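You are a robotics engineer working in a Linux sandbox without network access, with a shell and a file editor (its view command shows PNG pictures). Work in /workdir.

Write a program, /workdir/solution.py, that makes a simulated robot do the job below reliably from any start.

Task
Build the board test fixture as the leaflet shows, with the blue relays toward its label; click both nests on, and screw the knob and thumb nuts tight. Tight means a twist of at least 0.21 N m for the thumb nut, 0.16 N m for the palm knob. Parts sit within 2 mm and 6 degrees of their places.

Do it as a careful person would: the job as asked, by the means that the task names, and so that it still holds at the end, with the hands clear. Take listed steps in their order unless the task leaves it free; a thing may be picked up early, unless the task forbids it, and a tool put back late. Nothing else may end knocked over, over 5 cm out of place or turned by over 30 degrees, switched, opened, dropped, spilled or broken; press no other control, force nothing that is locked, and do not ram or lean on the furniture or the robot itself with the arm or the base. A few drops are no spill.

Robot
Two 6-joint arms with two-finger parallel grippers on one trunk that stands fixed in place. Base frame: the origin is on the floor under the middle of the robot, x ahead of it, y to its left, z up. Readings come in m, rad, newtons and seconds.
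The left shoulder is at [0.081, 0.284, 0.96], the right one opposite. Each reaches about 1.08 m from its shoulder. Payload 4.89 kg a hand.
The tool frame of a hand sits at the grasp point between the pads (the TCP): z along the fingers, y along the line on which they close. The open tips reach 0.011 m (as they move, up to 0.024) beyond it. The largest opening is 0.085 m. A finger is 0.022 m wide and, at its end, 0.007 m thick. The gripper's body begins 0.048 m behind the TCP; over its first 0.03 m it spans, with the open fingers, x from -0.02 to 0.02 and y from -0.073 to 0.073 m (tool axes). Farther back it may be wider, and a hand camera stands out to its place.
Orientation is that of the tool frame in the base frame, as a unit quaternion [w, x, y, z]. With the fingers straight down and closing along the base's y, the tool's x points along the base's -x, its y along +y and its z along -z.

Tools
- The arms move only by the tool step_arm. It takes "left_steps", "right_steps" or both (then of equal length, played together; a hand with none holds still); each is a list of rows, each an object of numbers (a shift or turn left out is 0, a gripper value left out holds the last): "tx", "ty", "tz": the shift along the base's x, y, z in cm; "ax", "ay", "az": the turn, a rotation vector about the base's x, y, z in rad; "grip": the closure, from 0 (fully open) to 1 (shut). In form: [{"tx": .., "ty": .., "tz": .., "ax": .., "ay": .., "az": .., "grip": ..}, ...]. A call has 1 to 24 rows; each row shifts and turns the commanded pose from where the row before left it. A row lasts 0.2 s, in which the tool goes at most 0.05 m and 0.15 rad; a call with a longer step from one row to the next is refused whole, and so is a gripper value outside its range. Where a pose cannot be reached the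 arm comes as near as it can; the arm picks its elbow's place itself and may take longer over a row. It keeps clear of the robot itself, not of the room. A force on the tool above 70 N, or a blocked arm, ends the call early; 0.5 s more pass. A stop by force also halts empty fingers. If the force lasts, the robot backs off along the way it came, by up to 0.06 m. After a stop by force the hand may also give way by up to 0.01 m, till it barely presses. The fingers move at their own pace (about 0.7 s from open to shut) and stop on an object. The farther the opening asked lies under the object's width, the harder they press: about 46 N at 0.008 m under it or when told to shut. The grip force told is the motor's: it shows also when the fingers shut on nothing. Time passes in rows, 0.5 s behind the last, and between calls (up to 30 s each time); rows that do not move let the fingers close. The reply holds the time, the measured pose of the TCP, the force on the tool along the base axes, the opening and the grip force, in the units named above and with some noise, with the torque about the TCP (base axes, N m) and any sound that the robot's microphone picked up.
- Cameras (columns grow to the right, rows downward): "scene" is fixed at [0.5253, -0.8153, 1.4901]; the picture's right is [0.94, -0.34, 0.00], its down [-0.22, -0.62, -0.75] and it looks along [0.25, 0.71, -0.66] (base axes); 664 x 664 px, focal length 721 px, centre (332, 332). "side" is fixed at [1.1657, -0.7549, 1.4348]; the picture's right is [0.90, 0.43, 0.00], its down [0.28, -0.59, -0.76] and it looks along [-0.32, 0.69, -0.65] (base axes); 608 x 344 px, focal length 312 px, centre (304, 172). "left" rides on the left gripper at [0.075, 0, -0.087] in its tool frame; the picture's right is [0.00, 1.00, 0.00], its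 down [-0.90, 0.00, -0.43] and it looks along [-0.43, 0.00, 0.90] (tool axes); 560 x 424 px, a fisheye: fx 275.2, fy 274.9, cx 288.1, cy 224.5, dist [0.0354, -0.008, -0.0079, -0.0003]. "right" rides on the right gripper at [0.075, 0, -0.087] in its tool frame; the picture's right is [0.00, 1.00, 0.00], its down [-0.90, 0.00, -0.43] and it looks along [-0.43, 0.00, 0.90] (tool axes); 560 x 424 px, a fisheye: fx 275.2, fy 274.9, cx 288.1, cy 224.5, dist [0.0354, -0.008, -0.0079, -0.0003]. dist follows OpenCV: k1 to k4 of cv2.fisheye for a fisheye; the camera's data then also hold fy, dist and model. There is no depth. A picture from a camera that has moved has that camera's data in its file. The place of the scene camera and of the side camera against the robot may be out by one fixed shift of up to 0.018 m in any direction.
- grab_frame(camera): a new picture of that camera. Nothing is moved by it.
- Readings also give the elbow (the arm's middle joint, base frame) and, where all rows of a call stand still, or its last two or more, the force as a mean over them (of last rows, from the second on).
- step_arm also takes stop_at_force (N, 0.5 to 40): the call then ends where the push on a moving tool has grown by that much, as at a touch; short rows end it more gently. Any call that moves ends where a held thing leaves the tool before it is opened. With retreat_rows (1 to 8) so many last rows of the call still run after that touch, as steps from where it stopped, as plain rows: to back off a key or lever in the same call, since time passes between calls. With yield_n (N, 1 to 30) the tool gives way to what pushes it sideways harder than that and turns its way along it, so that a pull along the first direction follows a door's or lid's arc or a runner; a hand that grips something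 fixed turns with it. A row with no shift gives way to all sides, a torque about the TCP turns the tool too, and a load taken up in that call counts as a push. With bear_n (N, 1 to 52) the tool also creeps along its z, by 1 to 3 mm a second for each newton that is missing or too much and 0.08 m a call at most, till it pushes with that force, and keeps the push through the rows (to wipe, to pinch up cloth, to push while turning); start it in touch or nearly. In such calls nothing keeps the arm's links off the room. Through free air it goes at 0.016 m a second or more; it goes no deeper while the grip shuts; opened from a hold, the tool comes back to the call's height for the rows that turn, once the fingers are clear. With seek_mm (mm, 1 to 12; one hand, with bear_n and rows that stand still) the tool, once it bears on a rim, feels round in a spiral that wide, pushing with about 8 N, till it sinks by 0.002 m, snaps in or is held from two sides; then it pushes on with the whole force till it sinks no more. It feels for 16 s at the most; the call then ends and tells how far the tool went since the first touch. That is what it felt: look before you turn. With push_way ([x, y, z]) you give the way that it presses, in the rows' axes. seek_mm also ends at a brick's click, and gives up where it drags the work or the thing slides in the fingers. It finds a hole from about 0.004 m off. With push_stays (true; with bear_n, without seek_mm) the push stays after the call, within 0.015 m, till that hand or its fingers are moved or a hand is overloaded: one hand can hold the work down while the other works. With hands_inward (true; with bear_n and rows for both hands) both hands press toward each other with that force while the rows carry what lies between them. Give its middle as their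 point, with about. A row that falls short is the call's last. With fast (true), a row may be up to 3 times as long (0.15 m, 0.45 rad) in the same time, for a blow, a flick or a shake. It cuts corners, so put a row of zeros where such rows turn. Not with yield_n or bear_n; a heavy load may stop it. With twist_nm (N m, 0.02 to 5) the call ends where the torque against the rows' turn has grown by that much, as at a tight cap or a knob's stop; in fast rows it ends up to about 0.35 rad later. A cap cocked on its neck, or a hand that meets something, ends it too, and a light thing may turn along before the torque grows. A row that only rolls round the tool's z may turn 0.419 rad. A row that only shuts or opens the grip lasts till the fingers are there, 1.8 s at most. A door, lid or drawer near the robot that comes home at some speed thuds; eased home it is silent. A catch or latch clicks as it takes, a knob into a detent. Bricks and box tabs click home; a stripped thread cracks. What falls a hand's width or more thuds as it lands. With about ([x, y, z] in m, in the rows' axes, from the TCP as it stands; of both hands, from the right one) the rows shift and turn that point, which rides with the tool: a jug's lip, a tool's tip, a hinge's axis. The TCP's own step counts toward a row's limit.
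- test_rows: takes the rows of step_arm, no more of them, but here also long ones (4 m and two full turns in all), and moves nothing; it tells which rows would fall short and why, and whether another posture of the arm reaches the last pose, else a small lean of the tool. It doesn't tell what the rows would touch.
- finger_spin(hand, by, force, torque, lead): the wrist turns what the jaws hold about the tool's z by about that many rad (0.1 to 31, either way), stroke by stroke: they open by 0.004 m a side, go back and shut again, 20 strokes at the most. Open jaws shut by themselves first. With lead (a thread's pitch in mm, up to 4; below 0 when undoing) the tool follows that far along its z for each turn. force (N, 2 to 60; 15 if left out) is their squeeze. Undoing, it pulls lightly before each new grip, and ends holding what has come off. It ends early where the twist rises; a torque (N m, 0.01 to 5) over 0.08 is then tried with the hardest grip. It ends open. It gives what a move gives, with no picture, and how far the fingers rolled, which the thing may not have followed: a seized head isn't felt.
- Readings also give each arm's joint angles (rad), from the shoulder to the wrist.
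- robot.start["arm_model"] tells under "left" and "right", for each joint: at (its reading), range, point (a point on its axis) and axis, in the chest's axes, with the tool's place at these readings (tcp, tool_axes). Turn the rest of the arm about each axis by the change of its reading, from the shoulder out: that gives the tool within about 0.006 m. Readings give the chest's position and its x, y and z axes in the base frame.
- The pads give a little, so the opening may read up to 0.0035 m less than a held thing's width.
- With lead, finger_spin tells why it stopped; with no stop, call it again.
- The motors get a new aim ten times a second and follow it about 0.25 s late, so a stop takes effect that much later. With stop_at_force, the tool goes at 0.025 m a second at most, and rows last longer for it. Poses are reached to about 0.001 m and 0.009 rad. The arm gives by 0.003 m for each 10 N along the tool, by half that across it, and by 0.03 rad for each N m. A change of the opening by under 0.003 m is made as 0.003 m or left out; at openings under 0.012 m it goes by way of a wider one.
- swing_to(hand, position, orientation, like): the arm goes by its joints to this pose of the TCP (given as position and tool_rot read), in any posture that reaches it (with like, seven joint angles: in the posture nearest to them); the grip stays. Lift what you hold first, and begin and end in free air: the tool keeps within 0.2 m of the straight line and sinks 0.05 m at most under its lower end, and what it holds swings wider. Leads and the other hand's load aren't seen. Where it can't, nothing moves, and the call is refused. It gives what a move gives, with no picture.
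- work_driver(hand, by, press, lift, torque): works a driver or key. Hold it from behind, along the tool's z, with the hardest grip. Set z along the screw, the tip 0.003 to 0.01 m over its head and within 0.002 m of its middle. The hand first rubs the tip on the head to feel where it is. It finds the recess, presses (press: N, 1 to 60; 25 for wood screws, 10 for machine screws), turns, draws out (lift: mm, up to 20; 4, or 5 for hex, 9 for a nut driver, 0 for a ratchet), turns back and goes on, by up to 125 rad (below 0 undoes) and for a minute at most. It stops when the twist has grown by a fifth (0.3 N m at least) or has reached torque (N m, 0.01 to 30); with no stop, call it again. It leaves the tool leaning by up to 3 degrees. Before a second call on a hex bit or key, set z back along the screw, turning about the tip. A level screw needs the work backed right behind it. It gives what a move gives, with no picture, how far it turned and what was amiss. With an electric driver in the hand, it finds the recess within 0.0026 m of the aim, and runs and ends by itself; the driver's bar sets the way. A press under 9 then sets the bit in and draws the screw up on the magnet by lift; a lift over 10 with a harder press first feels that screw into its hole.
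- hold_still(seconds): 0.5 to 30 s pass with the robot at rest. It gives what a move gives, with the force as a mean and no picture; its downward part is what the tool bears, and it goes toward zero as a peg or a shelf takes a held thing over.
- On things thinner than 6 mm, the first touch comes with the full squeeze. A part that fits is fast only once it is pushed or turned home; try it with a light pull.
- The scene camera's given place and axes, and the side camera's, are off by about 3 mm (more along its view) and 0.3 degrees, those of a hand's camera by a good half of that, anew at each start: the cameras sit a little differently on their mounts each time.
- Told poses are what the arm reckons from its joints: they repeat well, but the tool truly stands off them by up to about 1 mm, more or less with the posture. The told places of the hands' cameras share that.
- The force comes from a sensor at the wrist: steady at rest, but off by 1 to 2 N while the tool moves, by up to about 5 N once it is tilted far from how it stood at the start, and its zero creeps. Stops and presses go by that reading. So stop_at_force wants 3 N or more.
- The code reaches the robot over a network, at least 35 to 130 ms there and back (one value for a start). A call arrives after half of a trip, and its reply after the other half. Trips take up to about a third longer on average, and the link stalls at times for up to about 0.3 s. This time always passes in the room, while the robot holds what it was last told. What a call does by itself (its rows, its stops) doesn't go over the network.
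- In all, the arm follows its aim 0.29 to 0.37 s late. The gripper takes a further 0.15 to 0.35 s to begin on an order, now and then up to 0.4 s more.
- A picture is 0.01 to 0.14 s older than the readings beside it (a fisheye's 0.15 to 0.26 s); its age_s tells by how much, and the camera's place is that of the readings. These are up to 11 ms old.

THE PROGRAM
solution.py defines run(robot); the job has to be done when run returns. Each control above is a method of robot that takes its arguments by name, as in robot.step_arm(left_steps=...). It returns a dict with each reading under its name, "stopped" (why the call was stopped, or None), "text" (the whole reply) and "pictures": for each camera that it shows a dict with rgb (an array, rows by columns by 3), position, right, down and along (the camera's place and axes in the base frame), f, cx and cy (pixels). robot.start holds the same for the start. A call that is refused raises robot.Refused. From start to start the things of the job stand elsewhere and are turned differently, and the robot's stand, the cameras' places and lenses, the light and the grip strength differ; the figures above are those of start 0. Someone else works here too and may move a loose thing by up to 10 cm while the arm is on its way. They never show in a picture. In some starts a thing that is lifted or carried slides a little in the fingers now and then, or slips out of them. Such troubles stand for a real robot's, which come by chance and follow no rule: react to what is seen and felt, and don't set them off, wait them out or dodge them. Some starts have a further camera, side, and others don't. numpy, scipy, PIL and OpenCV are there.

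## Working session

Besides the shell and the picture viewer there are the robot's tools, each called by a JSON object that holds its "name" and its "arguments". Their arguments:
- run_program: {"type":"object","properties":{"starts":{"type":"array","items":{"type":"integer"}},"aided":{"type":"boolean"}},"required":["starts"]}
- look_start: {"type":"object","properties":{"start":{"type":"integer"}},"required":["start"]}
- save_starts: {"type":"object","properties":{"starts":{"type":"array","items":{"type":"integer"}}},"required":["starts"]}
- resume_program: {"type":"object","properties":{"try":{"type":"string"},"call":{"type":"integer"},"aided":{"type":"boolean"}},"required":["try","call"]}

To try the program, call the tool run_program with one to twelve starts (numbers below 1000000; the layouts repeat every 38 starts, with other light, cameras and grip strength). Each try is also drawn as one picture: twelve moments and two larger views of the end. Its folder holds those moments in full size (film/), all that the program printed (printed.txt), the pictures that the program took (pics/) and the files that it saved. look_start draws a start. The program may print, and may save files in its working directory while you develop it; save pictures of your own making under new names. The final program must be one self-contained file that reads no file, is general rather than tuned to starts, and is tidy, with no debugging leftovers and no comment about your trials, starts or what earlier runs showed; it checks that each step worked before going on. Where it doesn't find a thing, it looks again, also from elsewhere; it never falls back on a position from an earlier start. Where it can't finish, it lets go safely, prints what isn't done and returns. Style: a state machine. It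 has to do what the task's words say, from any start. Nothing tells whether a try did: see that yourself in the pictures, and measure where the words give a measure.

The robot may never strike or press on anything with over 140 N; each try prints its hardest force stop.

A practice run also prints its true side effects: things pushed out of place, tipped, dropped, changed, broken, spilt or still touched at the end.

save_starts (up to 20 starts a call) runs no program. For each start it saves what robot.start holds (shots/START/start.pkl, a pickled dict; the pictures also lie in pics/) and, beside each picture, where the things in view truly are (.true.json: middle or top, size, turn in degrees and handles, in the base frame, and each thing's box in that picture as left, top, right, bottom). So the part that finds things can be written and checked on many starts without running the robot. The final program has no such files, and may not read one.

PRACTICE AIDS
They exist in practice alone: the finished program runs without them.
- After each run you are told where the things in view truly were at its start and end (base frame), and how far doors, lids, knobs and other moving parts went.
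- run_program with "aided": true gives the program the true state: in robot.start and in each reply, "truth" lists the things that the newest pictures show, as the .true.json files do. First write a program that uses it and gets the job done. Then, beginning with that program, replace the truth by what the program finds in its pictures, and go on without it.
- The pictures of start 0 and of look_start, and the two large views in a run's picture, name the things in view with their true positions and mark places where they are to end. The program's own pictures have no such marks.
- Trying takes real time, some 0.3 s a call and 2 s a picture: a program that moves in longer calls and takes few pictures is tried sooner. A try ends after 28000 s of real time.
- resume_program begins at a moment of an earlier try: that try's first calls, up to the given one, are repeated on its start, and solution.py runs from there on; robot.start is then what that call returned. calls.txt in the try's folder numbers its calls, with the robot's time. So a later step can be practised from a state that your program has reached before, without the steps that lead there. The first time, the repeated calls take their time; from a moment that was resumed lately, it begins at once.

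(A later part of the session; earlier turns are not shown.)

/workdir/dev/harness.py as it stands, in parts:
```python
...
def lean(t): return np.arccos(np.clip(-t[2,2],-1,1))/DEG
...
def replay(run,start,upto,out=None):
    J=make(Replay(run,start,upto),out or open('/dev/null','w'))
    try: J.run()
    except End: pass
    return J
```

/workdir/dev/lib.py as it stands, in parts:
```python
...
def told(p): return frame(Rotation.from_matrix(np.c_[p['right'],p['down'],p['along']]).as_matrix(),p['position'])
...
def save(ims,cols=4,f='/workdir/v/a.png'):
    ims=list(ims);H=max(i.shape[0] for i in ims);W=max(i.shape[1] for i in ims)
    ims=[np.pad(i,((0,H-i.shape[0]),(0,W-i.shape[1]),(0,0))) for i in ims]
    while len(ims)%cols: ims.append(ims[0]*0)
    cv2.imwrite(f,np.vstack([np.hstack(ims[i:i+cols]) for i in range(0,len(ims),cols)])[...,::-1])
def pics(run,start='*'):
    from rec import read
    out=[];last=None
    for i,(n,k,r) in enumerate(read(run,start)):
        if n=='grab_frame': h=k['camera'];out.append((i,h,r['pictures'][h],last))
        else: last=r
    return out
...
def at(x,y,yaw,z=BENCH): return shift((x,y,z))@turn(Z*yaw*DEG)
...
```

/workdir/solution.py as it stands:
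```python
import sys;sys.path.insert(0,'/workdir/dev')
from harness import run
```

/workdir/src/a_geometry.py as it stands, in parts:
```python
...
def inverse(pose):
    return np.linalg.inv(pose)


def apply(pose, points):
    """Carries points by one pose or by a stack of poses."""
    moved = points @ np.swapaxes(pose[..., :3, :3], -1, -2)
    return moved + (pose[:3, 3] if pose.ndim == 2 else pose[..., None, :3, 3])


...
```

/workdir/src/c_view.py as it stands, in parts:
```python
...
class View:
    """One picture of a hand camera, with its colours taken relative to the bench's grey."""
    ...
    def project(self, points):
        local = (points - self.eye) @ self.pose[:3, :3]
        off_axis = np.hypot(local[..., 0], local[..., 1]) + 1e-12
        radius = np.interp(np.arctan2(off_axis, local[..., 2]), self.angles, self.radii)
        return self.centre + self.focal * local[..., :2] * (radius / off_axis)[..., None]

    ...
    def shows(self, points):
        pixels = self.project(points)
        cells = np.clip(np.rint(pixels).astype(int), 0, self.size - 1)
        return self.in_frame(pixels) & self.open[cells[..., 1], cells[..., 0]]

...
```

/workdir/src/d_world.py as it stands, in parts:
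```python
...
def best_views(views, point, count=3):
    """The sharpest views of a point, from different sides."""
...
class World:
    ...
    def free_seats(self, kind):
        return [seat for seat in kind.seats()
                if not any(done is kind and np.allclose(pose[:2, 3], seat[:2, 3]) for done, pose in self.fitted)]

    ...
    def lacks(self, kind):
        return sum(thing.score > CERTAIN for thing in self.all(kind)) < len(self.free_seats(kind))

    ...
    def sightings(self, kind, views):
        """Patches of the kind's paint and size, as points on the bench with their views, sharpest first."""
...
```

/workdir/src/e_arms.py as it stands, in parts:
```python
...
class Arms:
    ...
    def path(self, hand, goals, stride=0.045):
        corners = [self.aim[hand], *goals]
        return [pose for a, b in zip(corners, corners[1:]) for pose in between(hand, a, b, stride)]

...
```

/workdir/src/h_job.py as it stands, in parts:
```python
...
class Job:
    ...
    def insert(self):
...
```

```bash
cd /workdir; cat src/d_world.py src/e_arms.py
```

```text
# ---------------------------------------------------------------- finding things

PLAUSIBLE, CERTAIN = 0.5, 0.65
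STANDING = leeway((20, 20, 8), (0.1, 0.1, 30))


def ranked(options):
    """Tuples in the order of their first item, the greatest first."""
    return sorted(options, key=lambda option: -option[0])


def best(options):
    return next(iter(ranked(options)), (0, None))


def paint_at(views, name, points):
    """How much points in space look like a paint, on average over the views that show them."""
    total, weights = np.zeros(points.shape[:-1]), 0.05
    for view in views:
        weight = view.shows(points) * (0.4 / np.linalg.norm(points - view.eye, axis=-1)) ** 2
        total += weight * sample(view.paint(name), view.project(points)) / 255
        weights = weights + weight
    return total / weights


def best_views(views, point, count=3):
    """The sharpest views of a point, from different sides."""
    chosen = []
    for view in sorted(views, key=lambda view: -view.scale(point)):
        if view.shows(point) and all(unit(view.eye - point) @ unit(other.eye - point) < 0.995 for other in chosen):
            chosen.append(view)
    return chosen[:count]


def silhouette_scores(kind, attitudes, middles, view, others):
    """How well each attitude, with its middle at each of some points, covers the kind's paints in a view."""
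    shape, typical = kind.shape, middles[len(middles) // 2]
    zoom = 13 / (shape.radius * view.scale(typical))
    pixels = np.clip(view.project(middles), -30, view.size + 30)
    corner = pixels.min(0) - 16 / zoom
    cells = np.rint((pixels - corner) * zoom).astype(int) - 16
    known = view.drawn(others, lambda paint: 1 + (paint in kind.paints))
    trust = view.open * np.where(known == 1, 0.3, 1)
    layers = [trust * (view.paint(name) * (known < 2) / 255 - 0.35) for name in kind.paints]
    image = cv2.GaussianBlur(np.dstack(layers).astype(np.float32), (0, 0), 0.4 / zoom)
    image = cv2.warpAffine(image, zoom * np.c_[np.eye(2), -corner], tuple(cells.max(0) + 33))
    scores = []
    for attitude in attitudes:
        pose = shift(typical) @ attitude @ shift(-shape.middle)
        stencil = view.drawn([(shape, pose)], lambda paint: [float(paint == name) for name in kind.paints],
                             view.project(typical) - 16 / zoom, zoom, np.zeros((33, 33, len(layers)), np.float32))
        scores.append(cv2.matchTemplate(image, stencil, cv2.TM_CCORR)[cells[:, 1], cells[:, 0]])
    return np.array(scores) / 13 ** 2


def at_rest(shape, pose, others):
    """Whether a body could lie like this: borne up round its middle and not sunk into anything."""
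    points = apply(pose, np.vstack([cloud(shape).mean(0), cloud(shape)]))
    distance = distance_to(others, points)
    borne = np.float32((points - points[0])[distance < 2.5 * MM, :2] / MM)
    return (len(borne) > 0 and np.mean(distance < -2 * MM) < 0.4 and points[:, 2].min() > BENCH - 4 * MM
            and cv2.pointPolygonTest(cv2.convexHull(borne), (0, 0), True) > -2.5)


def credibility(shape, pose, views, others):
    """The match, lessened for a pose that is not at rest, and for a colourless part against other things."""
    score = match(shape, pose, views, others) * (1 if shape.radius > 0.1 or at_rest(shape, pose, others) else 0.75)
    if shape.solids[0].paint in ("white", "black"):
        middle = apply(pose, shape.middle)
        score *= 1 - 0.25 * np.mean([first_hits(others, view.eye, unit(middle - view.eye)[None])[2] >= 0 for view in views])
    return score + 0.05 * (pose[2, 2] > 0.9999)


def settle(kind, pose, views, others):
    """Fits a rough pose, by preference as standing flat, and tells how credible it is."""
    shape, search = kind.shape, 2 * MM + 0.12 * kind.shape.radius
    poses = [fit(shape, pose, views, FREE, search, others)] if kind.grips else []
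    if abs(pose[2, 2]) > 0.999:
        poses.append(fit(shape, pose, views, STANDING if kind.grips else LEVEL, search, others))
        clearance = apply(poses[-1], shape.corners)[:, 2].min() - BENCH
        if kind.grips and clearance < 4 * MM:
            poses[-1] = fit(shape, shift(-clearance * Z) @ poses[-1], views, LEVEL, search / 2, others)
    return best((credibility(shape, pose, views, others), pose) for pose in poses)


def locate(kind, point, sight, views, others):
    """The best match and pose of a kind of thing that was sighted along a line through a point."""
    shape, attitudes = kind.shape, kind.attitudes()
    rests = np.array([BENCH - apply(attitude, shape.corners - shape.middle)[:, 2].min() for attitude in attitudes])
    if kind.grips:
        heights = np.arange(rests.min(), max(point[2], rests[0]) + 0.025, min(shape.radius / 8, 4 * MM))
    else:
        rests = np.full(len(rests), BENCH + shape.middle[2])
        heights = rests[:1]
    aside = np.linspace(-0.7, 0.7, 15) * shape.radius
    offsets = grid(heights - point[2], aside, aside)
    middles = point + offsets @ [sight / sight[2], X, Y]
    scores = np.mean([silhouette_scores(kind, attitudes, middles, view, others) for view in views], 0)
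    floating = middles[:, 2] - rests[:, None]
    scores -= 9 * (floating < -3 * MM) + 0.02 * (floating > 3 * MM)
    merit = scores.max(1)
    locate.last = merit.max()
    upright = max((k for k, attitude in enumerate(attitudes) if attitude[2, 2] > 0.999), key=merit.__getitem__)
    poses = [shift(middles[scores[k].argmax()]) @ attitudes[k] @ shift(-shape.middle)
             for k in {upright, *np.argsort(-merit)[:3]} if merit[k] > max(0.03, 0.7 * merit.max())]
    return best(settle(kind, pose, views, others) for pose in poses)


def locate_by_outline(kind, bench, views, others):
    """The best match and pose of a flat thing that only its edges tell from the bench."""
    xs, ys = np.arange(-720, 721, 3) * MM, np.arange(-580, 241, 3) * MM
    across, along = (np.arange(-32, 33) * 3 * MM,) * 2
    trials = []
    for level in (0, 0.012, 0.02):
        spots = apply(bench, grid(xs, ys, [level + 8 * MM])).reshape(len(xs), len(ys), 3)
        edge, paint = (paint_at(views, name, spots) for name in ("edge", kind.paints[0]))
        image = np.float32(np.dstack([edge, paint * (1 - edge)]))
        for yaw in np.arange(0, 180, 4) * DEG:
            own = np.abs(grid(across, along) @ turn(Z * yaw)[:2, :2])
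            outside = (own - kind.shape.corners.max(0)[:2]).max(1).reshape(65, 65)
            rim, face = np.abs(outside) < 2.5 * MM, outside < -6 * MM
            scores = cv2.matchTemplate(image, np.float32(np.dstack([rim / rim.sum(), face / face.sum()])), cv2.TM_CCORR)
            _, score, _, (column, row) = cv2.minMaxLoc(scores)
            trials.append((score, bench @ shift((xs[row + 32], ys[column + 32], level)) @ turn(Z * yaw)))
    return best(settle(kind, pose, best_views(views, pose[:3, 3]), others) for _, pose in ranked(trials)[:6])


def seen_in_hand(kind, hold, view, others):
    """The pose of a held part in the tool's axes: near the expected one, unless it has plainly slid."""
    shape, axes, options = kind.shape, view.tool[:3, :3], []
    for bonus, slide, tilt, search in ((0.07, (1.5, 0.2, 0.5), 1.5, 2.5), (0, (4, 0.2, 4), 10, 7)):
        pose = fit(shape, view.tool @ hold, [view], leeway(slide, (0.3, tilt, 0.5), axes), search * MM, others)
        options.append((match(shape, pose, [view], others) + bonus, inverse(view.tool) @ pose))
    return best(options)[1]


def find_leaflet(views):
    """The pose of the leaflet, which also gives the lie of the bench."""
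    across, up = grid(np.linspace(-0.19, 0.19, 9), (0.025, 0.08, 0.15)).T
    face = np.c_[across, up * np.cos(60 * DEG), up * np.sin(60 * DEG)]
    around = np.vstack([grid(np.linspace(-0.19, 0.19, 9), [-0.03], [0]), face[:3] - 0.06 * X, face[-3:] + 0.06 * X])
    centre, span = np.array([0.95, -0.15, -95 * DEG]), np.array([0.35, 0.65, 56 * DEG])
    for counts in ((29, 27, 15), (11, 11, 11)):
        trials = centre + span * grid(*(np.linspace(-1, 1, count) for count in counts))
        poses = np.array([shift((x, y, BENCH)) @ turn(Z * yaw) for x, y, yaw in trials])
        inside, outside = (paint_at(views, "print", apply(poses, points)).mean(1) for points in (face, around))
        centre, span = trials[np.argmax(inside - 0.7 * outside)], span / 8
    return fit(LEAFLET, poses[np.argmax(inside - 0.7 * outside)], views, LEVEL, 25 * MM)


def find_cartons(views, leaflet):
    """Generous boxes round the cardboard cartons along the back of the bench."""
    xs, ys = np.arange(-660, 661, 6), np.arange(-150, 241, 6)
    seen = paint_at(views, "card", apply(leaflet, grid(xs, ys, [45]) * MM).reshape(len(xs), len(ys), 3)) > 0.45
    solid = cv2.morphologyEx(seen.astype(np.uint8), cv2.MORPH_OPEN, np.ones((4, 4)))
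    return [(Shape([box("card", 6 * rows + 24, 6 * columns + 24, 0, 70, (xs[row] + 3 * rows, ys[column] + 3 * columns))]),
             leaflet) for column, row, columns, rows, _ in cv2.connectedComponentsWithStats(solid)[2][1:]]


@dataclass(eq=False)
class Thing:
    kind: Kind
    pose: np.ndarray
    score: float
    sharpness: float

    @property
    def middle(self):
        return apply(self.pose, self.kind.shape.middle)


class World:
    """What stands on the bench, as far as the pictures have shown it."""

    def __init__(self):
        self.leaflet, self.scenery, self.things = None, [], []
        self.fixture, self.fitted = FIXTURE, []

    def all(self, kind):
        return sorted((thing for thing in self.things if thing.kind is kind), key=lambda thing: -thing.score)

    @property
    def base(self):
        return next(iter(self.all(self.fixture)), None)

    def bodies(self, *without):
        return [(thing.kind.shape, thing.pose) for thing in self.things if thing not in without] + self.scenery

    def free_seats(self, kind):
        return [seat for seat in kind.seats()
                if not any(done is kind and np.allclose(pose[:2, 3], seat[:2, 3]) for done, pose in self.fitted)]

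    def add_to_fixture(self, kind, seat):
        base = self.base
        self.fitted.append((kind, seat))
        shape = joined([(BASE, frame()), *((done.shape, pose) for done, pose in self.fitted)])
        base.kind = self.fixture = Kind("base", shape, ("slate", "white", "orange"), 1)

    def on_bench(self, point):
        across, back, _ = apply(inverse(self.leaflet), point)
        return abs(across) < 0.66 and -0.52 < back < 0.2

    def seat_under(self, part):
        """The free seat that a part stands on or just over, turned as the part is; else None."""
        kind, pose = part.kind, inverse(self.base.pose) @ part.pose
        pose = pose @ turn(X * np.pi) if kind.reversible and pose[2, 2] < 0 else pose
        for seat, spin in itertools.product(self.free_seats(kind), kind.spins()):
            off = np.abs(gap(seat @ spin, pose))
            if (off < (2 * MM, 2 * MM, (2 + 1.5 * kind.rest) * MM, 6 * DEG, 6 * DEG, 8 * DEG)).all():
                return seat @ spin
        return None

    def update(self, views, wanted, focus=None):
        """Checks known things against new views, then looks for wanted kinds, and for any part near a focus."""
        before = list(self.things)
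        for thing in before:
            self.review(thing, views)
        wanted = [self.fixture, *wanted, *(thing.kind for thing in before if thing not in self.things)]
        for kind in (self.fixture, *map(KINDS.get, PLAINEST_FIRST)):
            if kind.paints[0] == "metal":
                if kind in wanted and self.lacks(kind):
                    others = self.bodies(*self.all(kind))
                    self.accept(kind, *locate_by_outline(kind, self.leaflet, views, others), views)
            elif kind in wanted and self.lacks(kind):
                self.notice(kind, views, lambda point: self.lacks(kind))
            elif focus is not None and kind.grips and self.free_seats(kind):
                self.notice(kind, views, lambda point: np.linalg.norm((point - focus)[:2]) < 0.06)
        for thing in [thing for thing in self.things if thing not in before and thing.score < CERTAIN]:
            self.review(thing, views)

    def lacks(self, kind):
        return sum(thing.score > CERTAIN for thing in self.all(kind)) < len(self.free_seats(kind))

    def review(self, thing, views):
        kind, views = thing.kind, best_views(views, thing.middle)
        if len(views) > 1 and views[0].scale(thing.middle) > min(0.9 * thing.sharpness, 1100):
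            others = self.bodies(thing)
            lying = kind.grips and abs(thing.pose[2, 2]) < 0.999
            thing.pose = fit(kind.shape, thing.pose, views, FREE if lying else LEVEL, 4 * MM, others)
            thing.score = credibility(kind.shape, thing.pose, views, others)
            thing.sharpness = views[0].scale(thing.middle)
            if thing.score < PLAUSIBLE:
                self.things.remove(thing)

    def sightings(self, kind, views):
        """Patches of the kind's paint and size, as points on the bench with their views, sharpest first."""
        found, radius = [], kind.shape.radius
        alike = (kind.paints[0], "print", "card")
        bodies = [body for body in self.bodies() if any(solid.paint in alike for solid in body[0].solids)]
        for view in views:
            claimed = view.drawn(bodies, lambda paint: int(paint in alike))
            mask = (view.paint(kind.paints[0]) > 110) & view.open & (cv2.dilate(claimed, np.ones((5, 5))) == 0)
            thin = np.ones((int(0.2 * radius * view.focal[0] / (view.eye[2] - BENCH + 0.1)) + 1,) * 2)
            _, _, stats, pixels = cv2.connectedComponentsWithStats(cv2.morphologyEx(np.uint8(mask), cv2.MORPH_OPEN, thin))
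            for area, point in zip(stats[1:, 4], view.at_height(pixels[1:], BENCH + min(kind.shape.middle[2], 0.02))):
                if 0.15 < area / (view.scale(point) * radius) ** 2 < 6 and view.scale(point) > 560 and self.on_bench(point):
                    found.append((point, view))
        return sorted(found, key=lambda sighting: -sighting[1].scale(sighting[0]))

    def notice(self, kind, views, worth_a_try):
        tried = []
        for point, view in self.sightings(kind, views):
            sight, clearest = unit(point - view.eye), best_views(views, point)
            fresh = all(np.linalg.norm(np.cross(other - point, sight)) > 0.5 * kind.shape.radius
                        for other in tried + [thing.middle for thing in self.all(kind)])
            if fresh and len(clearest) > 1 and worth_a_try(point):
                tried.append(point)
                self.accept(kind, *locate(kind, point, sight, clearest, self.bodies()), clearest)

    def accept(self, kind, score, pose, views):
        """Takes in a find, in place of poorer finds of its kind on the same spot."""
        if score > (PLAUSIBLE if self.lacks(kind) else CERTAIN):
            new = Thing(kind, pose, score, max(view.scale(pose[:3, 3]) for view in views))
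            rivals = [old for old in self.all(kind) if np.linalg.norm(old.middle - new.middle) < 0.5 * kind.shape.radius]
            if all(old.score < score for old in rivals):
                self.things = [thing for thing in self.things if thing not in rivals] + [new]
        if not self.lacks(kind):
            self.things = [thing for thing in self.things if thing.kind is not kind or thing.score > CERTAIN]


# ---------------------------------------------------------------- arms

DOWN = frame(np.diag([-1.0, 1.0, -1.0]))
SIDE = {"left": 1, "right": -1}
OTHER = {"left": "right", "right": "left"}
ARM_AXIS = {hand: np.array([0.06, 0.42 * SIDE[hand], 0.96]) for hand in HANDS}
ARM_LENGTH, ARM_OFFSET, WRIST_LINK, TOOL_LINK = 0.816, 0.134, 0.1, 0.242
ROLL_LIMIT = 2.9


class Posture:
    """How an arm stands for one tool pose or a stack of them."""

    def __init__(self, hand, tools):
        pointing, back = tools[..., :3, 2], -tools[..., :3, 0]
        self.wrist = tools[..., :3, 3] - TOOL_LINK * pointing
        out = self.wrist - ARM_AXIS[hand]
        radius = np.maximum(np.hypot(out[..., 0], out[..., 1]), 0.14)
        self.azimuth = np.arctan2(out[..., 1], out[..., 0]) + SIDE[hand] * np.arcsin(ARM_OFFSET / radius)
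        leftward = np.stack([-np.sin(self.azimuth), np.cos(self.azimuth), 0 * radius], -1)
        ahead = unit(np.cross(pointing, leftward))
        self.bend = self.wrist - WRIST_LINK * ahead
        self.forearm = self.bend + SIDE[hand] * ARM_OFFSET * leftward
        span = np.linalg.norm(self.forearm - ARM_AXIS[hand], axis=-1)
        self.slack = np.minimum(ARM_LENGTH - span, np.minimum(span - 0.14, radius - 0.27))
        self.roll = np.arctan2(-(np.cross(ahead, back) * pointing).sum(-1), (ahead * back).sum(-1))


def tool_pose(at, heading=0.0, lean=(0, 0, 0)):
    return shift(at) @ turn(lean) @ turn(Z * heading) @ DOWN


def tool_coordinates(hand, tool):
    """Position, heading as wound up in the wrist, and lean of a tool pose."""
    upright = aligned(tool, Z, -Z)
    posture = Posture(hand, tool)
    wound = posture.azimuth + posture.roll
    heading = np.arctan2(-upright[1, 0], -upright[0, 0])
    heading = wound + (heading - wound + np.pi) % (2 * np.pi) - np.pi
    return np.r_[tool[:3, 3], heading, gap(upright, tool)[3:]]


def between(hand, start, goal, stride=0.045):
    """Poses from one to another in steps that fit a row and keep the wrist in its range."""
    a, b = tool_coordinates(hand, start), tool_coordinates(hand, goal)
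    turning = np.hypot(b[3] - a[3], np.linalg.norm(b[4:] - a[4:])) + 0.4 * np.linalg.norm(b[4:] - a[4:])
    count = int(max(np.linalg.norm(b[:3] - a[:3]) / stride, turning / 0.148)) + 1
    return [tool_pose(c[:3], c[3], c[4:]) for c in np.linspace(a, b, count + 1)[1:]]


def within_reach(hand, tool):
    """Draws a pose in toward the shoulder until the arm reaches it."""
    for _ in range(4):
        lacking = 0.006 - Posture(hand, tool).slack
        inward = (ARM_AXIS[hand] - tool[:3, 3]) * (1, 1, 0)
        if lacking > 0:
            tool = shift(unit(inward) * lacking * np.sign(np.linalg.norm(inward) - 0.55)) @ tool
    return tool


class Arms:
    """The robot's controls in terms of tool poses."""

    def __init__(self, robot):
        self.robot, self.reading, self.clicks = robot, robot.start, 0
        self.aim = {hand: self.tool(hand) for hand in HANDS}
        self.told_mounts, self.mount_errors, self.casts = ({hand: [] for hand in HANDS} for _ in range(3))

    def tool(self, hand):
        rot = Rotation.from_quat(np.roll(self.reading[hand + "_tool_rot"], -1)).as_matrix()
        return frame(rot, self.reading[hand + "_position"])

    def width(self, hand):
        return self.reading[hand + "_gripper_width"]

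    def force(self, hand):
        return np.array(self.reading[hand + "_wrist_force"])

    def torque(self, hand):
        return np.array(self.reading[hand + "_wrist_torque"])

    def call(self, control, **arguments):
        """Runs a control and tells why it stopped early, if it did."""
        self.reading = getattr(self.robot, control)(**arguments)
        self.clicks += "snap" in str(self.reading.get("heard"))
        for hand in HANDS:
            off = gap(self.aim[hand], self.tool(hand))
            strayed = np.linalg.norm(off[:3]) > 1.5 * MM or np.linalg.norm(off[3:]) > 1.5 * DEG
            self.aim[hand] = nudged(self.aim[hand], off if strayed else 0.5 * off)
        return self.reading["stopped"]

    def path(self, hand, goals, stride=0.045):
        corners = [self.aim[hand], *goals]
        return [pose for a, b in zip(corners, corners[1:]) for pose in between(hand, a, b, stride)]

    def play(self, paths, **options):
        """Moves the hands through lists of poses, a row for each."""
        for first in range(0, max(map(len, paths.values())), 24):
            count = min(24, max(map(len, paths.values())) - first)
            steps = {hand + "_steps": [self._row(hand, path[min(first + k, len(path) - 1)]) for k in range(count)]
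                     for hand, path in paths.items()}
            stopped = self.call("step_arm", **steps, **options)
            if stopped:
                return stopped
        return None

    def _row(self, hand, pose):
        step = gap(self.aim[hand], pose)
        step /= max(1, np.linalg.norm(step[:3]) / 0.0499, np.linalg.norm(step[3:]) / 0.1499)
        self.aim[hand] = nudged(self.aim[hand], step)
        return dict(zip(("tx", "ty", "tz", "ax", "ay", "az"), map(float, step * (100, 100, 100, 1, 1, 1))))

    def move(self, hand, *goals, stride=0.045, **options):
        path = self.path(hand, goals, stride)
        return self.play({hand: path + path[-1:] * 2}, **options)

    def bear(self, hand, force, **options):
        """Pushes straight down on the spot."""
        rows = {hand + "_steps": [{"tz": 0.0}] * 4}
        return self.call("step_arm", **rows, bear_n=force, push_way=[0, 0, -1], **options)

    def jaws(self, hand, width):
        return self.call("step_arm", **{hand + "_steps": [{"grip": float(np.clip(1 - width / OPEN, 0, 1))}]})

    def look(self, hand, load=()):
        """Takes a picture; the first ones also calibrate the camera by the finger pads and the bench."""
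        picture = self.robot.grab_frame(camera=hand)["pictures"][hand]
        axes = np.column_stack([picture[name] for name in ("right", "down", "along")])
        told = frame(Rotation.from_matrix(axes).as_matrix(), picture["position"])
        self.told_mounts[hand].append(gap(MOUNT, inverse(self.tool(hand)) @ told))
        tool = told @ inverse(nudged(MOUNT, np.median(self.told_mounts[hand], axis=0)))
        if self.width(hand) > OPEN - MM and len(self.casts[hand]) < 15:
            raw = View(hand, picture, tool, MOUNT, self.width(hand))
            pads = fit(*raw.riders[0], [raw], leeway((3, 3, 3), (0.01, 0.01, 0.01)), 6 * MM)
            self.mount_errors[hand].append((inverse(tool) @ pads)[:3, 3])
            self.casts[hand].append(raw.cast)
        return self.develop(hand, picture, tool, self.width(hand), load)

    def develop(self, hand, picture, tool, width, load=()):
        mount = shift(-np.median(self.mount_errors[hand], axis=0)) @ MOUNT
        return View(hand, picture, tool, mount, width, np.median(self.casts[hand], axis=0), load)
```

```bash
cd /workdir; cat src/f_space.py src/g_plan.py; cat dev/harness.py dev/lib.py
```

```text
# ---------------------------------------------------------------- keeping clear

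MAP_CORNER, MAP_SIZE = np.array([0.0, -1.2]), np.array([1440, 2040])
PARKED = {"left": tool_pose((0.36, 0.29, 1.12)), "right": tool_pose((0.33, -0.6, 1.12), -0.9)}
TRUNK_FRONT = np.array([1, 0, 0, -0.1])


class Space:
    """A map of heights over the bench, in cells of a millimetre, and the walls round it."""

    def __init__(self, world, *without):
        self.height, self.grown = np.full(MAP_SIZE, BENCH, np.float32), {}
        self.walls = [TRUNK_FRONT]
        bodies = world.bodies(*without)
        if world.leaflet is not None:
            self.walls += [wall @ inverse(world.leaflet) for wall in np.array([[1, 0, 0, 0.64], [0, -1, 0, 0.22]])]
            bodies += [(LEAFLET, world.leaflet @ shift((side * 6 * MM, -8 * MM, 0))) for side in (1, -1)]
        for shape, pose in bodies:
            for solid in shape.solids:
                self._add(solid, pose)

    def _add(self, solid, pose):
        cells = self._cells(apply(pose, solid.corners))
        spots = grid(*(np.arange(low, high + 1) for low, high in zip(cells.min(0), cells.max(0))))
        above = np.c_[MAP_CORNER + spots * MM, np.full(len(spots), 2)]
        top = 2 - solid.entry(apply(inverse(pose), above), -pose[2, :3])
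        self.height[tuple(spots.T)] = np.maximum(self.height[tuple(spots.T)], top)

    @staticmethod
    def _cells(points):
        return np.clip(np.rint((points[..., :2] - MAP_CORNER) / MM).astype(int), 0, MAP_SIZE - 1)

    def under(self, points, margin):
        """The greatest height within so many mm of each point."""
        coarse = max(1, margin // 5)
        if margin not in self.grown:
            pooled = cv2.dilate(self.height, np.ones((coarse, coarse)), anchor=(0, 0))[::coarse, ::coarse]
            disc = cv2.getStructuringElement(cv2.MORPH_ELLIPSE, (2 * (margin // coarse) + 1,) * 2)
            self.grown[margin] = cv2.dilate(pooled, disc)
        cells = self._cells(points) // coarse
        return self.grown[margin][cells[..., 0], cells[..., 1]]

    def lift(self, points, margin):
        """How far some points must rise to lie over everything within the margin."""
        return (self.under(points, margin) - points[..., 2]).max(-1)

    def strain(self, hand, tools):
        """How awkward tool poses are for an arm; infinite where it cannot or must not take them."""
        arm = Posture(hand, tools)
        housings = np.stack([arm.wrist, arm.bend, (arm.bend + arm.forearm) / 2, arm.forearm], -2)
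        bulk = np.concatenate([housings, apply(tools, np.array([[0, 0, -0.15], [0.04, 0, -0.135]]))], -2)
        room = np.min([bulk @ wall[:3] + wall[3] for wall in self.walls], (0, -1)) - 0.06
        idle = np.linalg.norm(bulk - PARKED[OTHER[hand]][:3, 3] - 0.1 * Z, axis=-1).min(-1)
        lean = np.arccos(np.clip(-tools[..., 2, 2], -1, 1))
        allowed = ((arm.slack > 5 * MM) & (np.abs(arm.roll) < ROLL_LIMIT) & (room > 0.012) & (idle > 0.2)
                   & (lean < 56 * DEG) & (self.lift(bulk, 60) < -0.06))
        cost = ((lean / 0.5) ** 2 + 0.5 * lean + 0.04 * arm.roll ** 2 + np.maximum(-tools[..., 2, 0], 0)
                + ramp(arm.slack, 0.03, 0) + ramp(room, 0.06, 0) + ramp(np.abs(arm.roll), 2.6, ROLL_LIMIT))
        return np.where(allowed, cost, np.inf)

    def viewpoint(self, hands, target, offset):
        """A hand and a pose of its tool from which a target is in sight, at an offset in the tool's axes."""
        options = []
        for hand in hands:
            outward = np.arctan2(*(target - ARM_AXIS[hand])[1::-1])
            tools = np.array([tool_pose(target, outward + heading, turn(Z * (outward + way))[:3, 1] * -lean)
                              for lean, way, heading in grid((0, 12, 24, 36, 48), (0, 50, -50), (0, 40, -40)) * DEG])
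            tools = tools @ shift(-np.asarray(offset))
            lift = np.maximum(self.lift(apply(tools, cloud(hand_shape(OPEN), 0.02)), 25) + 0.02, 0)
            tools[:, 2, 3] += lift
            sight = target + unit((tools @ MOUNT)[:, None, :3, 3] - target) * np.arange(0.035, 0.15, 0.005)[:, None]
            cost = 0.4 * self.strain(hand, tools) + 12 * lift + (self.lift(sight, 5) > 0)
            options += zip(cost + np.linalg.norm(target - ARM_AXIS[hand]), [hand] * len(tools), tools)
        cost, hand, tool = min(options, key=lambda option: option[0])
        return (hand, tool) if np.isfinite(cost) else None

    def route(self, hand, start, goal, outline):
        """Poses from over one pose to over another that keep an outline, in the tool's axes, well clear."""
        tools = np.array([start, *between(hand, start, goal, 0.04)])
        points = apply(tools, outline)
        lift = np.maximum(self.lift(points, 25) + 0.018, BENCH + 0.06 - points[..., 2].min(1))
        needed = np.pad(tools[:, 2, 3] + np.maximum(lift, 0), 1, "edge")
        needed = np.maximum(needed[1:-1], np.minimum(np.maximum(needed[2:], needed[:-2]), (tools[:, 2, 3] + lift).max()))
        tools[:, 2, 3] = np.minimum(np.maximum.accumulate(needed), np.maximum.accumulate(needed[::-1])[::-1])
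        return [within_reach(hand, tool) for tool in tools]


# ---------------------------------------------------------------- planning a grasp

# From roomy to tight: the gap between each open pad and the part, the margin round the hand in mm, and the cost.
ROOM = ((6 * MM, 4, 0), (4 * MM, 2, 0.4), (2.5 * MM, 1, 1.2), (1.5 * MM, 0, 3))
TILTS = np.array([0, 5, -5, 10, -10, 16, -16, 22, -22, 30, -30, 38, -38, 45, -45, 52, -52]) * DEG
STROKE_STEP = 0.14


@dataclass(eq=False)
class Goal:
    """Where a part is to go: onto a seat (in the base's axes), or onto the bench to be gripped anew."""
    pose: np.ndarray
    seat: np.ndarray = None
    cost: float = 0


@dataclass(eq=False)
class Plan:
    """How to move a part; hold is its pose in the tool's axes and pick the tool's pose when it shuts."""
    hand: str
    grip: Grip
    hold: np.ndarray
    pick: np.ndarray
    cost: float
    opening: float = OPEN
    goal: Goal = None
    release: float = OPEN


def holding(grip, pose, tilt, sign=1):
    """The tool's pose on a grip of a part, coming from above and tilted about the line of closing."""
    closing = sign * pose[:3, :3] @ grip.axis
    down = unit(closing * closing[2] - Z)
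    square = frame(np.column_stack([np.cross(closing, down), closing, down]), apply(pose, grip.middle))
    return square @ turn(Y * tilt) @ shift(Z * (9 * MM - tip_length(grip.width)))


@lru_cache(32)
def jaw_sweep(width, opening):
    """The points of the hand, shut on a width and open, with a little added under all but the pads."""
    points = np.vstack([cloud(hand_shape(width)), cloud(hand_shape(opening))])
    return points + 3 * MM * Z * (points[:, 2:] < -0.015)


def lift_needed(space, grip, tool, hold, opening, margin):
    """How far a tool must rise to clear what is round it and not to grip too deep."""
    tips = np.array([(8, 0, 0), (-8, 0, 0), (11, 0, -3.4), (-11, 0, -3.4)]) * MM + Z * tip_length(grip.width)
    too_deep = apply(tool @ hold, grip.middle)[2] - grip.depth - apply(tool, tips)[:, 2].min()
    return max(0, too_deep, space.lift(apply(tool, jaw_sweep(grip.width, opening)), margin) + 1.5 * MM)


def gripped_higher(plan, tool, lift):
    """The plan with the pads slid up on the part, as they stand at a tool pose."""
    up = tool[2, :3] * (1, 0, 1)
    step = up * lift / (up @ up)
    return replace(plan, hold=shift(-step) @ plan.hold, pick=plan.pick @ shift(step))


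def total_cost(plan):
    """A plan's cost, with that of the share of its grip's faces that the pads miss."""
    x, _, z = (apply(plan.hold, plan.grip.face) - Z * tip_length(plan.grip.width)).T / MM
    cover = np.mean((z < 0) & (np.abs(x) < 11) & (np.abs(x) + 0.88 * z < 8))
    return plan.cost + 3 * (1 - cover) if cover > 0.35 else np.inf


def possible_picks(part, hand):
    kind, pose = part.kind, part.pose
    if kind.symmetry == ROUND:
        pose = pose @ turn(Z * np.arctan2(pose[2, 1], pose[2, 0]))
    ends = [end for end in (pose, pose @ turn(Y * np.pi)) if end[2, 2] > -0.3] if kind.reversible else [pose]
    signs = (1, -1) if kind.symmetry == 1 else (1,)
    cants = (0,) if kind.symmetry == ROUND else np.arange(-12, 13, 4) * DEG
    for end, spin, grip, sign in itertools.product(ends, kind.spins(), kind.grips, signs):
        if abs((end @ spin)[2, :3] @ grip.axis) < 0.45:
            for tilt, cant in itertools.product(TILTS, cants):
                tool, tips = holding(grip, end @ spin, tilt, sign), Z * (tip_length(grip.width) - grip.depth)
                yield Plan(hand, grip, inverse(tool) @ end @ spin, tool @ shift(tips) @ turn(X * cant) @ shift(-tips),
                           45 * abs(cant) + 40 * abs(grip.middle[0]) + 0.5 * (grip is not kind.grips[0]))


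def cleared_pick(space, plan):
    """The best opening and depth with which to take a part."""
    options = []
    for spare, margin, cost in ROOM:
        opening = plan.grip.width + 2 * spare
        lift = lift_needed(space, plan.grip, plan.pick, plan.hold, opening, margin)
        options.append(replace(gripped_higher(plan, plan.pick, lift), opening=opening, cost=plan.cost + cost))
    return min(options, key=total_cost)


def place_lifts(space, plan, goal):
    tool = goal.pose @ inverse(plan.hold)
    return [lift_needed(space, plan.grip, tool, plan.hold, plan.grip.width + 2 * spare, margin)
            for spare, margin, _ in ROOM]


def cleared_place(kind, plan, goal, lifts, in_hand):
    """The best way to fit the hand in at a goal: by letting go early or, before the pick, by gripping higher."""
    options, drop = [], (kind.drop * (goal.seat is not None) + 1.5 * in_hand) * MM
    for (spare, _, cost), lift in zip(ROOM, lifts):
        placed = replace(plan, goal=goal, release=plan.grip.width + 2 * spare)
        for early in {min(lift, drop), 0}:
            if not in_hand or lift == early:
                higher = gripped_higher(placed, goal.pose @ inverse(plan.hold), lift - early)
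                options.append(replace(higher, cost=plan.cost + cost + 400 * early))
    return min(options, key=total_cost, default=replace(plan, cost=np.inf))


def cheapest(space, kind, plans, goals, in_hand=False):
    """The best pairing of one hand's picks with goals, or None; clearances are worked out only as needed."""
    def strain(tools, height):
        return np.maximum(space.strain(plans[0].hand, tools), space.strain(plans[0].hand, raised(tools, height)))

    if plans and not in_hand:
        strains = strain(np.array([plan.pick for plan in plans]), 0.035)
        plans = [replace(plan, cost=plan.cost + cost) for plan, cost in zip(plans, strains) if cost < np.inf]
    if not plans or not goals:
        return None
    places = np.array([goal.pose for goal in goals]) @ inverse(np.array([plan.hold for plan in plans]))[:, None]
    placing = 1.5 * strain(places, (kind.lead_in + 6) * MM) + [goal.cost for goal in goals]
    bounds = placing + [[plan.cost] for plan in plans]
    chosen, least, picks, lifts = None, 99, {}, {}
    for i, k in zip(*np.unravel_index(np.argsort(bounds, None), bounds.shape)):
        if bounds[i, k] > least - 0.1:
            break
        if i not in picks:
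            plan = plans[i] if in_hand else cleared_pick(space, plans[i])
            picks[i] = plan, total_cost(plan), (plan.hold.round(4) + 0).tobytes()
        plan, cost, hold = picks[i]
        if cost + placing[i, k] < least - 0.1:
            if (hold, k) not in lifts:
                lifts[hold, k] = place_lifts(space, plan, goals[k])
            plan = cleared_place(kind, replace(plan, cost=plan.cost + placing[i, k]), goals[k], lifts[hold, k], in_hand)
            if total_cost(plan) < least and (
                    in_hand or lift_needed(space, plan.grip, plan.pick, plan.hold, plan.opening, 0) < 0.7 * MM):
                chosen, least = plan, total_cost(plan)
    return chosen


def seat_goals(world, kind):
    return [Goal(world.base.pose @ seat @ spin, seat @ spin) for seat in world.free_seats(kind) for spin in kind.spins()]


def bench_goals(world, space, kind, near, on_side):
    """Free places within both hands' reach on which to stand a part, or failing that to lay it on its side."""
    spots = apply(world.leaflet, grid(np.arange(-0.5, 0.5, 0.01), np.arange(-0.39, -0.1, 0.01), [0]))
    crowding = sum(space.under(spots, round(kind.shape.radius / MM) + margin) > BENCH + MM for margin in (10, 35, 60))
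    remoteness = np.max([np.linalg.norm(spots - ARM_AXIS[hand], axis=1) for hand in HANDS], 0)
    spot = spots[np.argmin(crowding ** 2 + 15 * np.maximum(remoteness, 0.78) + np.linalg.norm(spots - near, axis=1))]
    goals = []
    for tip in [0 * X, X, -X, Y, -Y] if on_side else [0 * X]:
        rest = turn(tip * np.pi / 2) @ shift(-kind.shape.middle)
        rest = raised(rest, -apply(rest, kind.shape.corners)[:, 2].min())
        goals += [Goal(shift(spot) @ turn(Z * yaw * DEG) @ rest, cost=20 * tip.any()) for yaw in range(0, 360, 30)]
    return goals


def plan_move(world, part, shunned, to_seat=True):
    """The best plan to take a part to a seat or to a free place; picks like the shunned ones come last."""
    space = Space(world, part)
    overturned = part.pose[2, 2] < -0.3 and not part.kind.reversible
    goals = seat_goals(world, part.kind) if to_seat else bench_goals(world, space, part.kind, part.middle, overturned)
    options = []
    for hand in HANDS:
        plans = list(possible_picks(part, hand))
        for plan, pick in itertools.product(plans, shunned):
            plan.cost += 2 * (np.abs((plan.pick - pick) * (1, 1, 1, 15)).max() < 0.3)
        options.append(cheapest(space, part.kind, plans, goals))
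    return min(filter(None, options), key=total_cost, default=None)


def plan_stroke(world, kind, seat):
    """A hand and the longest run of its tool poses that turn a seated knob or nut clockwise, leaning if it must."""
    grip, seated, space, options = kind.grips[0], world.base.pose @ seat, Space(world), []
    for hand, tilt in itertools.product(HANDS, TILTS[:11]):
        tool = holding(grip, seated, tilt)
        tool = raised(tool, lift_needed(space, grip, raised(tool, 1), inverse(tool) @ seated, grip.width, 0))
        tools = seated @ np.array([turn(-Z * angle) for angle in np.arange(0, 13, STROKE_STEP)]) @ inverse(seated) @ tool
        free = (np.isfinite(space.strain(hand, tools) + space.strain(hand, raised(tools, 0.03)))
                & (space.lift(apply(tools, cloud(hand_shape(grip.width + 9 * MM))), 2) < -MM))
        run = max(np.split(np.arange(len(free)), np.flatnonzero(~free)), key=len)[1:]
        if len(run) > 4:
            options.append((len(run) / (1 + 6 * abs(tilt)) - space.strain(hand, tools[run]).mean(), hand, tools[run]))
    if not options:
        raise Setback(f"no way to turn the {kind.name}")
    return best(options)[1:]
"""Logs states; used by dev solution.py and for offline replay."""
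import lib,time,traceback
from lib import *
from rec import Rec,read
def lean(t): return np.arccos(np.clip(-t[2,2],-1,1))/DEG
def short(p): return f"{p.hand[0]} c{total_cost(p):.1f} lean{lean(p.pick):.0f}/{lean(p.goal.pose@inverse(p.hold)):.0f} g{(p.opening-p.grip.width)*500:.0f}/{(p.release-p.grip.width)*500:.0f}{' RELAY' if p.goal.seat is None else ''}" if p else 'NONE'
def r1(v): return np.round(v,1).tolist()
STATES='find_bench survey choose search study make_room grasp carry insert push_home release set_down press_on screw check tighten recover withdraw'.split()
def make(R,out):
    J=Job(R);t0=time.process_time()
    def log(*a): print(f'[{R.n}]',*a,file=out,flush=True)
    J.log=log
    def wrap(name):
        f=getattr(J,name)
        def g():
            J.state=name
            try: n=f()
            except Setback as e: log(name,'SETBACK',e,(J.arms.reading['stopped'] or '')[:90]);raise
            x=''
            if name=='survey': x=[(t.kind.name.split()[-1],round(float(t.score),2)) for t in J.world.things if t.score<CERTAIN],len(J.world.things),J.world.leaflet[:2,3]
            if name=='study': x=f'{J.kind.name} {r1(J.part.middle*1e3)} up{J.part.pose[2,2]:.2f} s{J.part.score:.2f} {short(J.plan) if n.__name__=="grasp" else ""} cpu{time.process_time()-t0:.0f} t{J.arms.reading["time"]:.0f}'
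            if name in('insert','push_home'): x=f'h{J.height_over_goal()*1e3:.1f} clicks{J.arms.clicks}'
            if x or name in('search','recover','set_down','press_on','make_room','withdraw'): log(name,'>',n and n.__name__,x)
            return n
        g.__name__=name;setattr(J,name,g)
    for s in STATES:
        if hasattr(J,s): wrap(s)
    def after(obj,name,fn):
        f=getattr(obj,name)
        def g(*a,**k):
            b=J.world.base and J.world.base.pose
            r=f(*a,**k);fn(r,b,*a,**k);return r
        setattr(obj,name,g)
    after(J,'track_base',lambda r,b,*a:log('  base',r and r1(mm(gap(b,r.pose))),match.last))
    after(J.arms,'bear',lambda r,b,h,f,**k:log('  SEEK' if k else '  bear',f,J.plan and r1(mm(gap(J.over_goal(0),J.arms.tool(h)))),J.arms.reading.get('heard')))
    after(J,'lower',lambda r,b,*a:log('  lower',bool(r),J.plan and r1(mm(gap(J.over_goal(0),J.arms.tool(J.hand))))))
    after(J,'inspect',lambda r,b,*a:J.state=='check' and log('  RECHECK',r and (round(r.score,2),r1(mm(gap(J.world.base.pose@J.seat,r.pose))))))
    after(J,'turn_until',lambda r,b,k,s,t:log('  turned',k.name,round(r,2),t))
    if not hasattr(lib,'_sih'): lib._sih=lib.seen_in_hand
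    lib.seen_in_hand=lib._sih
    after(lib,'seen_in_hand',lambda r,b,k,h,v,o:log('  hold',r1(mm(gap(h,r))),round(match(k.shape,v.tool@r,[v],o),2)))
    return J
def run(robot):
    J=make(Rec(robot),open('log.txt','w'));J.run()
class End(BaseException): pass
class Replay:
    class Refused(Exception): pass
    def __init__(s,run,start,upto): s.L=read(run,start);s.start=s.L[0][2];s.n=0;s.upto=min(upto,len(s.L)-1)
    def __getattr__(s,name):
        def call(**k):
            if s.n>=s.upto: raise End
            s.n+=1
            if s.L[s.n][0]!=name: print('diverged at',s.n);raise End
            return s.L[s.n][2]
        return call
def replay(run,start,upto,out=None):
    J=make(Replay(run,start,upto),out or open('/dev/null','w'))
    try: J.run()
    except End: pass
    return J
import glob,pickle,json,time,sys
for _f in sorted(glob.glob('/workdir/src/*.py')): exec(compile(open(_f).read(),_f,'exec'))
np.set_printoptions(precision=2,suppress=True,linewidth=170)
def told(p): return frame(Rotation.from_matrix(np.c_[p['right'],p['down'],p['along']]).as_matrix(),p['position'])
def truth(i):
    T={}
    for c in ['scene','left','right','side']:
        for t in json.load(open(f'/workdir/shots/{i%38}/pics/000_{c}.true.json'))['things']: T[(t['name'],tuple(t['centre']))]=t
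    return list(T.values())
def overlay(view,bodies,size=420,others=None,pad=8,box=None,hand=True,text=''):
    pts=[]
    for k,(s,p) in enumerate(bodies):
        idx,pa,w=seen_edges(view,s,p,(others if others is not None else bodies[:k]+bodies[k+1:]))
        pts.append(np.c_[view.project(apply(p,s.points[idx])),w])
    pts=np.vstack(pts) if pts else np.zeros((0,3))
    if box is None:
        c=np.clip(view.project(apply(bodies[0][1],bodies[0][0].corners)),0,view.size)
        lo,hi=c.min(0)-pad,c.max(0)+pad;m=(lo+hi)/2;r=(hi-lo).max()/2;box=(*(m-r),*(m+r))
    sc=size/(box[2]-box[0])
    im=cv2.warpAffine(view.rgb,np.array([[sc,0,-sc*box[0]],[0,sc,-sc*box[1]]]),(size,int(round(sc*(box[3]-box[1])))),flags=cv2.INTER_CUBIC)
    for x,y,w in pts: cv2.circle(im,(int((x-box[0])*sc*8),int((y-box[1])*sc*8)),8 if sc>1.5 else 4,(255,0,255) if w==1 else (0,255,255),-1,cv2.LINE_AA,3)
    cv2.putText(im,text,(4,14),0,.45,(255,255,0),1)
    return im
def save(ims,cols=4,f='/workdir/v/a.png'):
    ims=list(ims);H=max(i.shape[0] for i in ims);W=max(i.shape[1] for i in ims)
    ims=[np.pad(i,((0,H-i.shape[0]),(0,W-i.shape[1]),(0,0))) for i in ims]
    while len(ims)%cols: ims.append(ims[0]*0)
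    cv2.imwrite(f,np.vstack([np.hstack(ims[i:i+cols]) for i in range(0,len(ims),cols)])[...,::-1])
def pics(run,start='*'):
    from rec import read
    out=[];last=None
    for i,(n,k,r) in enumerate(read(run,start)):
        if n=='grab_frame': h=k['camera'];out.append((i,h,r['pictures'][h],last))
        else: last=r
    return out
def mounts(P):
    M={}
    for h in HANDS:
        O=[]
        for i,g,p,r in [x for x in P if x[1]==h and x[3][h+'_gripper_width']>.084][:5]:
            v=View(h,p,told(p)@inverse(MOUNT),MOUNT,r[h+'_gripper_width'])
            O.append((inverse(v.tool)@fit(*v.riders[0],[v],leeway((3,3,3),(.01,.01,.01)),6*MM))[:3,3])
        M[h]=shift(-np.median(O,0))@MOUNT if O else MOUNT
    return M
def views(run,start='*',sel=None):
    P=pics(run,start);M=mounts(P);V=[]
    C={h:np.median([View(h,p,told(p)@inverse(MOUNT),MOUNT,r[h+'_gripper_width']).cast for i,g,p,r in [x for x in P if x[1]==h][:8]]or[np.ones(3)],0) for h in HANDS}
    for i,h,p,r in P:
        if sel is None or i in sel:
            v=View(h,p,told(p)@inverse(MOUNT),M[h],r[h+'_gripper_width'],C[h]);v.n=i;v.hand=h;V.append(v)
    return V
def at(x,y,yaw,z=BENCH): return shift((x,y,z))@turn(Z*yaw*DEG)
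def mm(g): return np.r_[g[:3]*1e3,g[3:]/DEG]
```

```bash
cd /workdir; cat > /tmp/t.py <<'E'
import sys;sys.path.insert(0,'dev')
from harness import *
J=replay(17,46,118)
W=J.world;V=J.views
print(len(V),[ (v.eye,lean(v.tool)) for v in V])
k=J.kind
print([(t.middle,t.score) for t in W.all(k)],len(W.free_seats(k)),W.lacks(k))
print([(p,V.index(v)) for p,v in W.sightings(k,V)])
p=at(.8745,.085,0)
print([v.shows(apply(p,PILLAR.middle)) for v in V], len(best_views(V,apply(p,PILLAR.middle))))
save([v.rgb for v in V],2)
E
time python3 /tmp/t.py
```

```text
2 [(array([0.82, 0.11, 0.93]), np.float64(0.42800188993644783)), (array([0.82, 0.11, 0.93]), np.float64(0.27688737170726113))]
[] 2 True
[(array([0.88, 0.09, 0.76]), 1), (array([0.88, 0.08, 0.76]), 0)]
[np.True_, np.True_] 1
real	0m51.031s
user	0m54.052s
sys	0m0.663s
```

View /workdir/v/a.png

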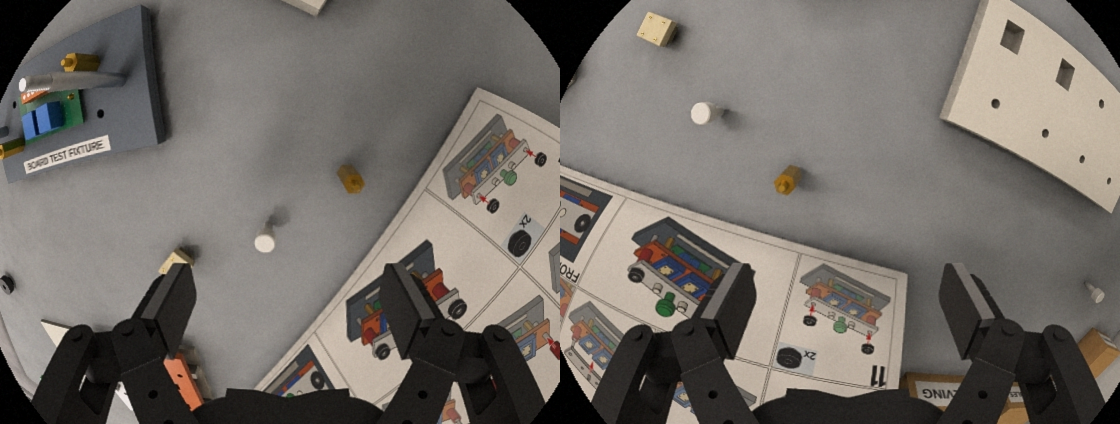

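```bash
cd /workdir; cat dev/rec.py dev/calls.py; cat > /tmp/t.py <<'E'
import sys;sys.path.insert(0,'dev')
from harness import *
ims=[]
for s,ns in ((44,(70,96,121,146)),(46,(70,96,100,135))):
    for i,h,p,r in pics(17,s):
        if i in ns:
            print(s,i,r[h+'_gripper_width'],r[h+'_grasp_force'])
            ims.append(cv2.resize(np.asarray(p['rgb'])[200:320,228:348],(240,240),interpolation=cv2.INTER_CUBIC))
for i,h,p,r in pics(17,44):
    if i in (224,226,238,240):
        v=View(h,p,told(p)@inverse(MOUNT),MOUNT,r[h+'_gripper_width'])
        c=v.project(np.array([.634,.292,.75])).astype(int)
        ims.append(cv2.resize(v.rgb[c[1]-50:c[1]+50,c[0]-50:c[0]+50],(240,240),interpolation=cv2.INTER_CUBIC))
save(ims,4)
E
time python3 /tmp/t.py
```

```text
import pickle,time,glob,os,cv2
def slim(r): return {**r,'pictures':{c:{k:v for k,v in p.items() if k!='rgb'} for c,p in (r.get('pictures') or {}).items()}}
class Rec:
    """Wraps the robot and records every call and reply."""
    def __init__(s,robot): s._r=robot;s.start=robot.start;s.Refused=robot.Refused;s.f=open('rec.pkl','wb');s.n=0;pickle.dump(('start',{},slim(robot.start)),s.f)
    def __getattr__(s,name):
        def call(**k):
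            r=getattr(s._r,name)(**k);s.n+=1;pickle.dump((name,k,slim(r)),s.f);s.f.flush();return r
        return call
class Pic(dict):
    def __missing__(s,k): return cv2.imread(s['file'])[...,::-1].copy()
def folder(run,start='*'): return glob.glob(f'/workdir/runs/{int(run):03d}_start{start}')[0]
def read(run,start='*'):
    d=folder(run,start);f=open(d+'/rec.pkl','rb');L=[]
    files=iter(sorted([x for x in glob.glob(d+'/pics/*.png') if '/000_' not in x],key=lambda x:int(os.path.basename(x).split('_')[0])))
    while True:
        try: n,k,r=pickle.load(f)
        except Exception: return L
        if n=='grab_frame':
            c=k['camera']
            if 'rgb' not in r['pictures'][c]: r['pictures'][c]=Pic(r['pictures'][c],file=next(files,None))
        L.append((n,k,r))
import sys;sys.path.insert(0,'/workdir/dev')
import numpy as np
from rec import read
run,st=(sys.argv[1].split(':')+['*'])[:2]
L=read(run,st)
for i in range(int(sys.argv[2]),min(len(L),int(sys.argv[3])+1)):
    n,k,r=L[i]
    if n=='grab_frame': print(i,'pic',k['camera']);continue
    for h in [h for h in ('left','right') if h+'_steps' in k or k.get('hand')==h]:
        S=k.get(h+'_steps',[]);tot=np.round([sum(s.get(a,0) for s in S)*10 for a in('tx','ty','tz')],1)
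        print(i,n if n!='step_arm' else '',h[0],len(S),tot.tolist() if S and 'tx' in S[0] else '',{a:(round(b,3) if isinstance(b,float) else b) for a,b in k.items() if '_steps' not in a and a!='hand'} or '',[round((1-s['grip'])*85.2,1) for s in S if 'grip' in s] or '',r['time'],r[h+'_position'],'w',r[h+'_gripper_width'],r[h+'_grasp_force'],r[h+'_wrist_force'],r[h+'_wrist_torque'],(r['stopped'] or '')[:75],{x[:50]:str(r[x])[:200] for x in r if x not in L[0][2] and 'allow' not in x and 'mean' not in x and 'stopped in' not in x} or '')
44 70 0.0137 44.2
44 96 0.0137 45.8
44 121 0.012 37.2
44 146 0.0137 40.9
46 70 0.0122 27.0
46 96 0.0122 33.7
46 100 0.0122 33.6
46 135 0.0122 31.1
real	0m1.322s
user	0m1.177s
sys	0m0.104s
```

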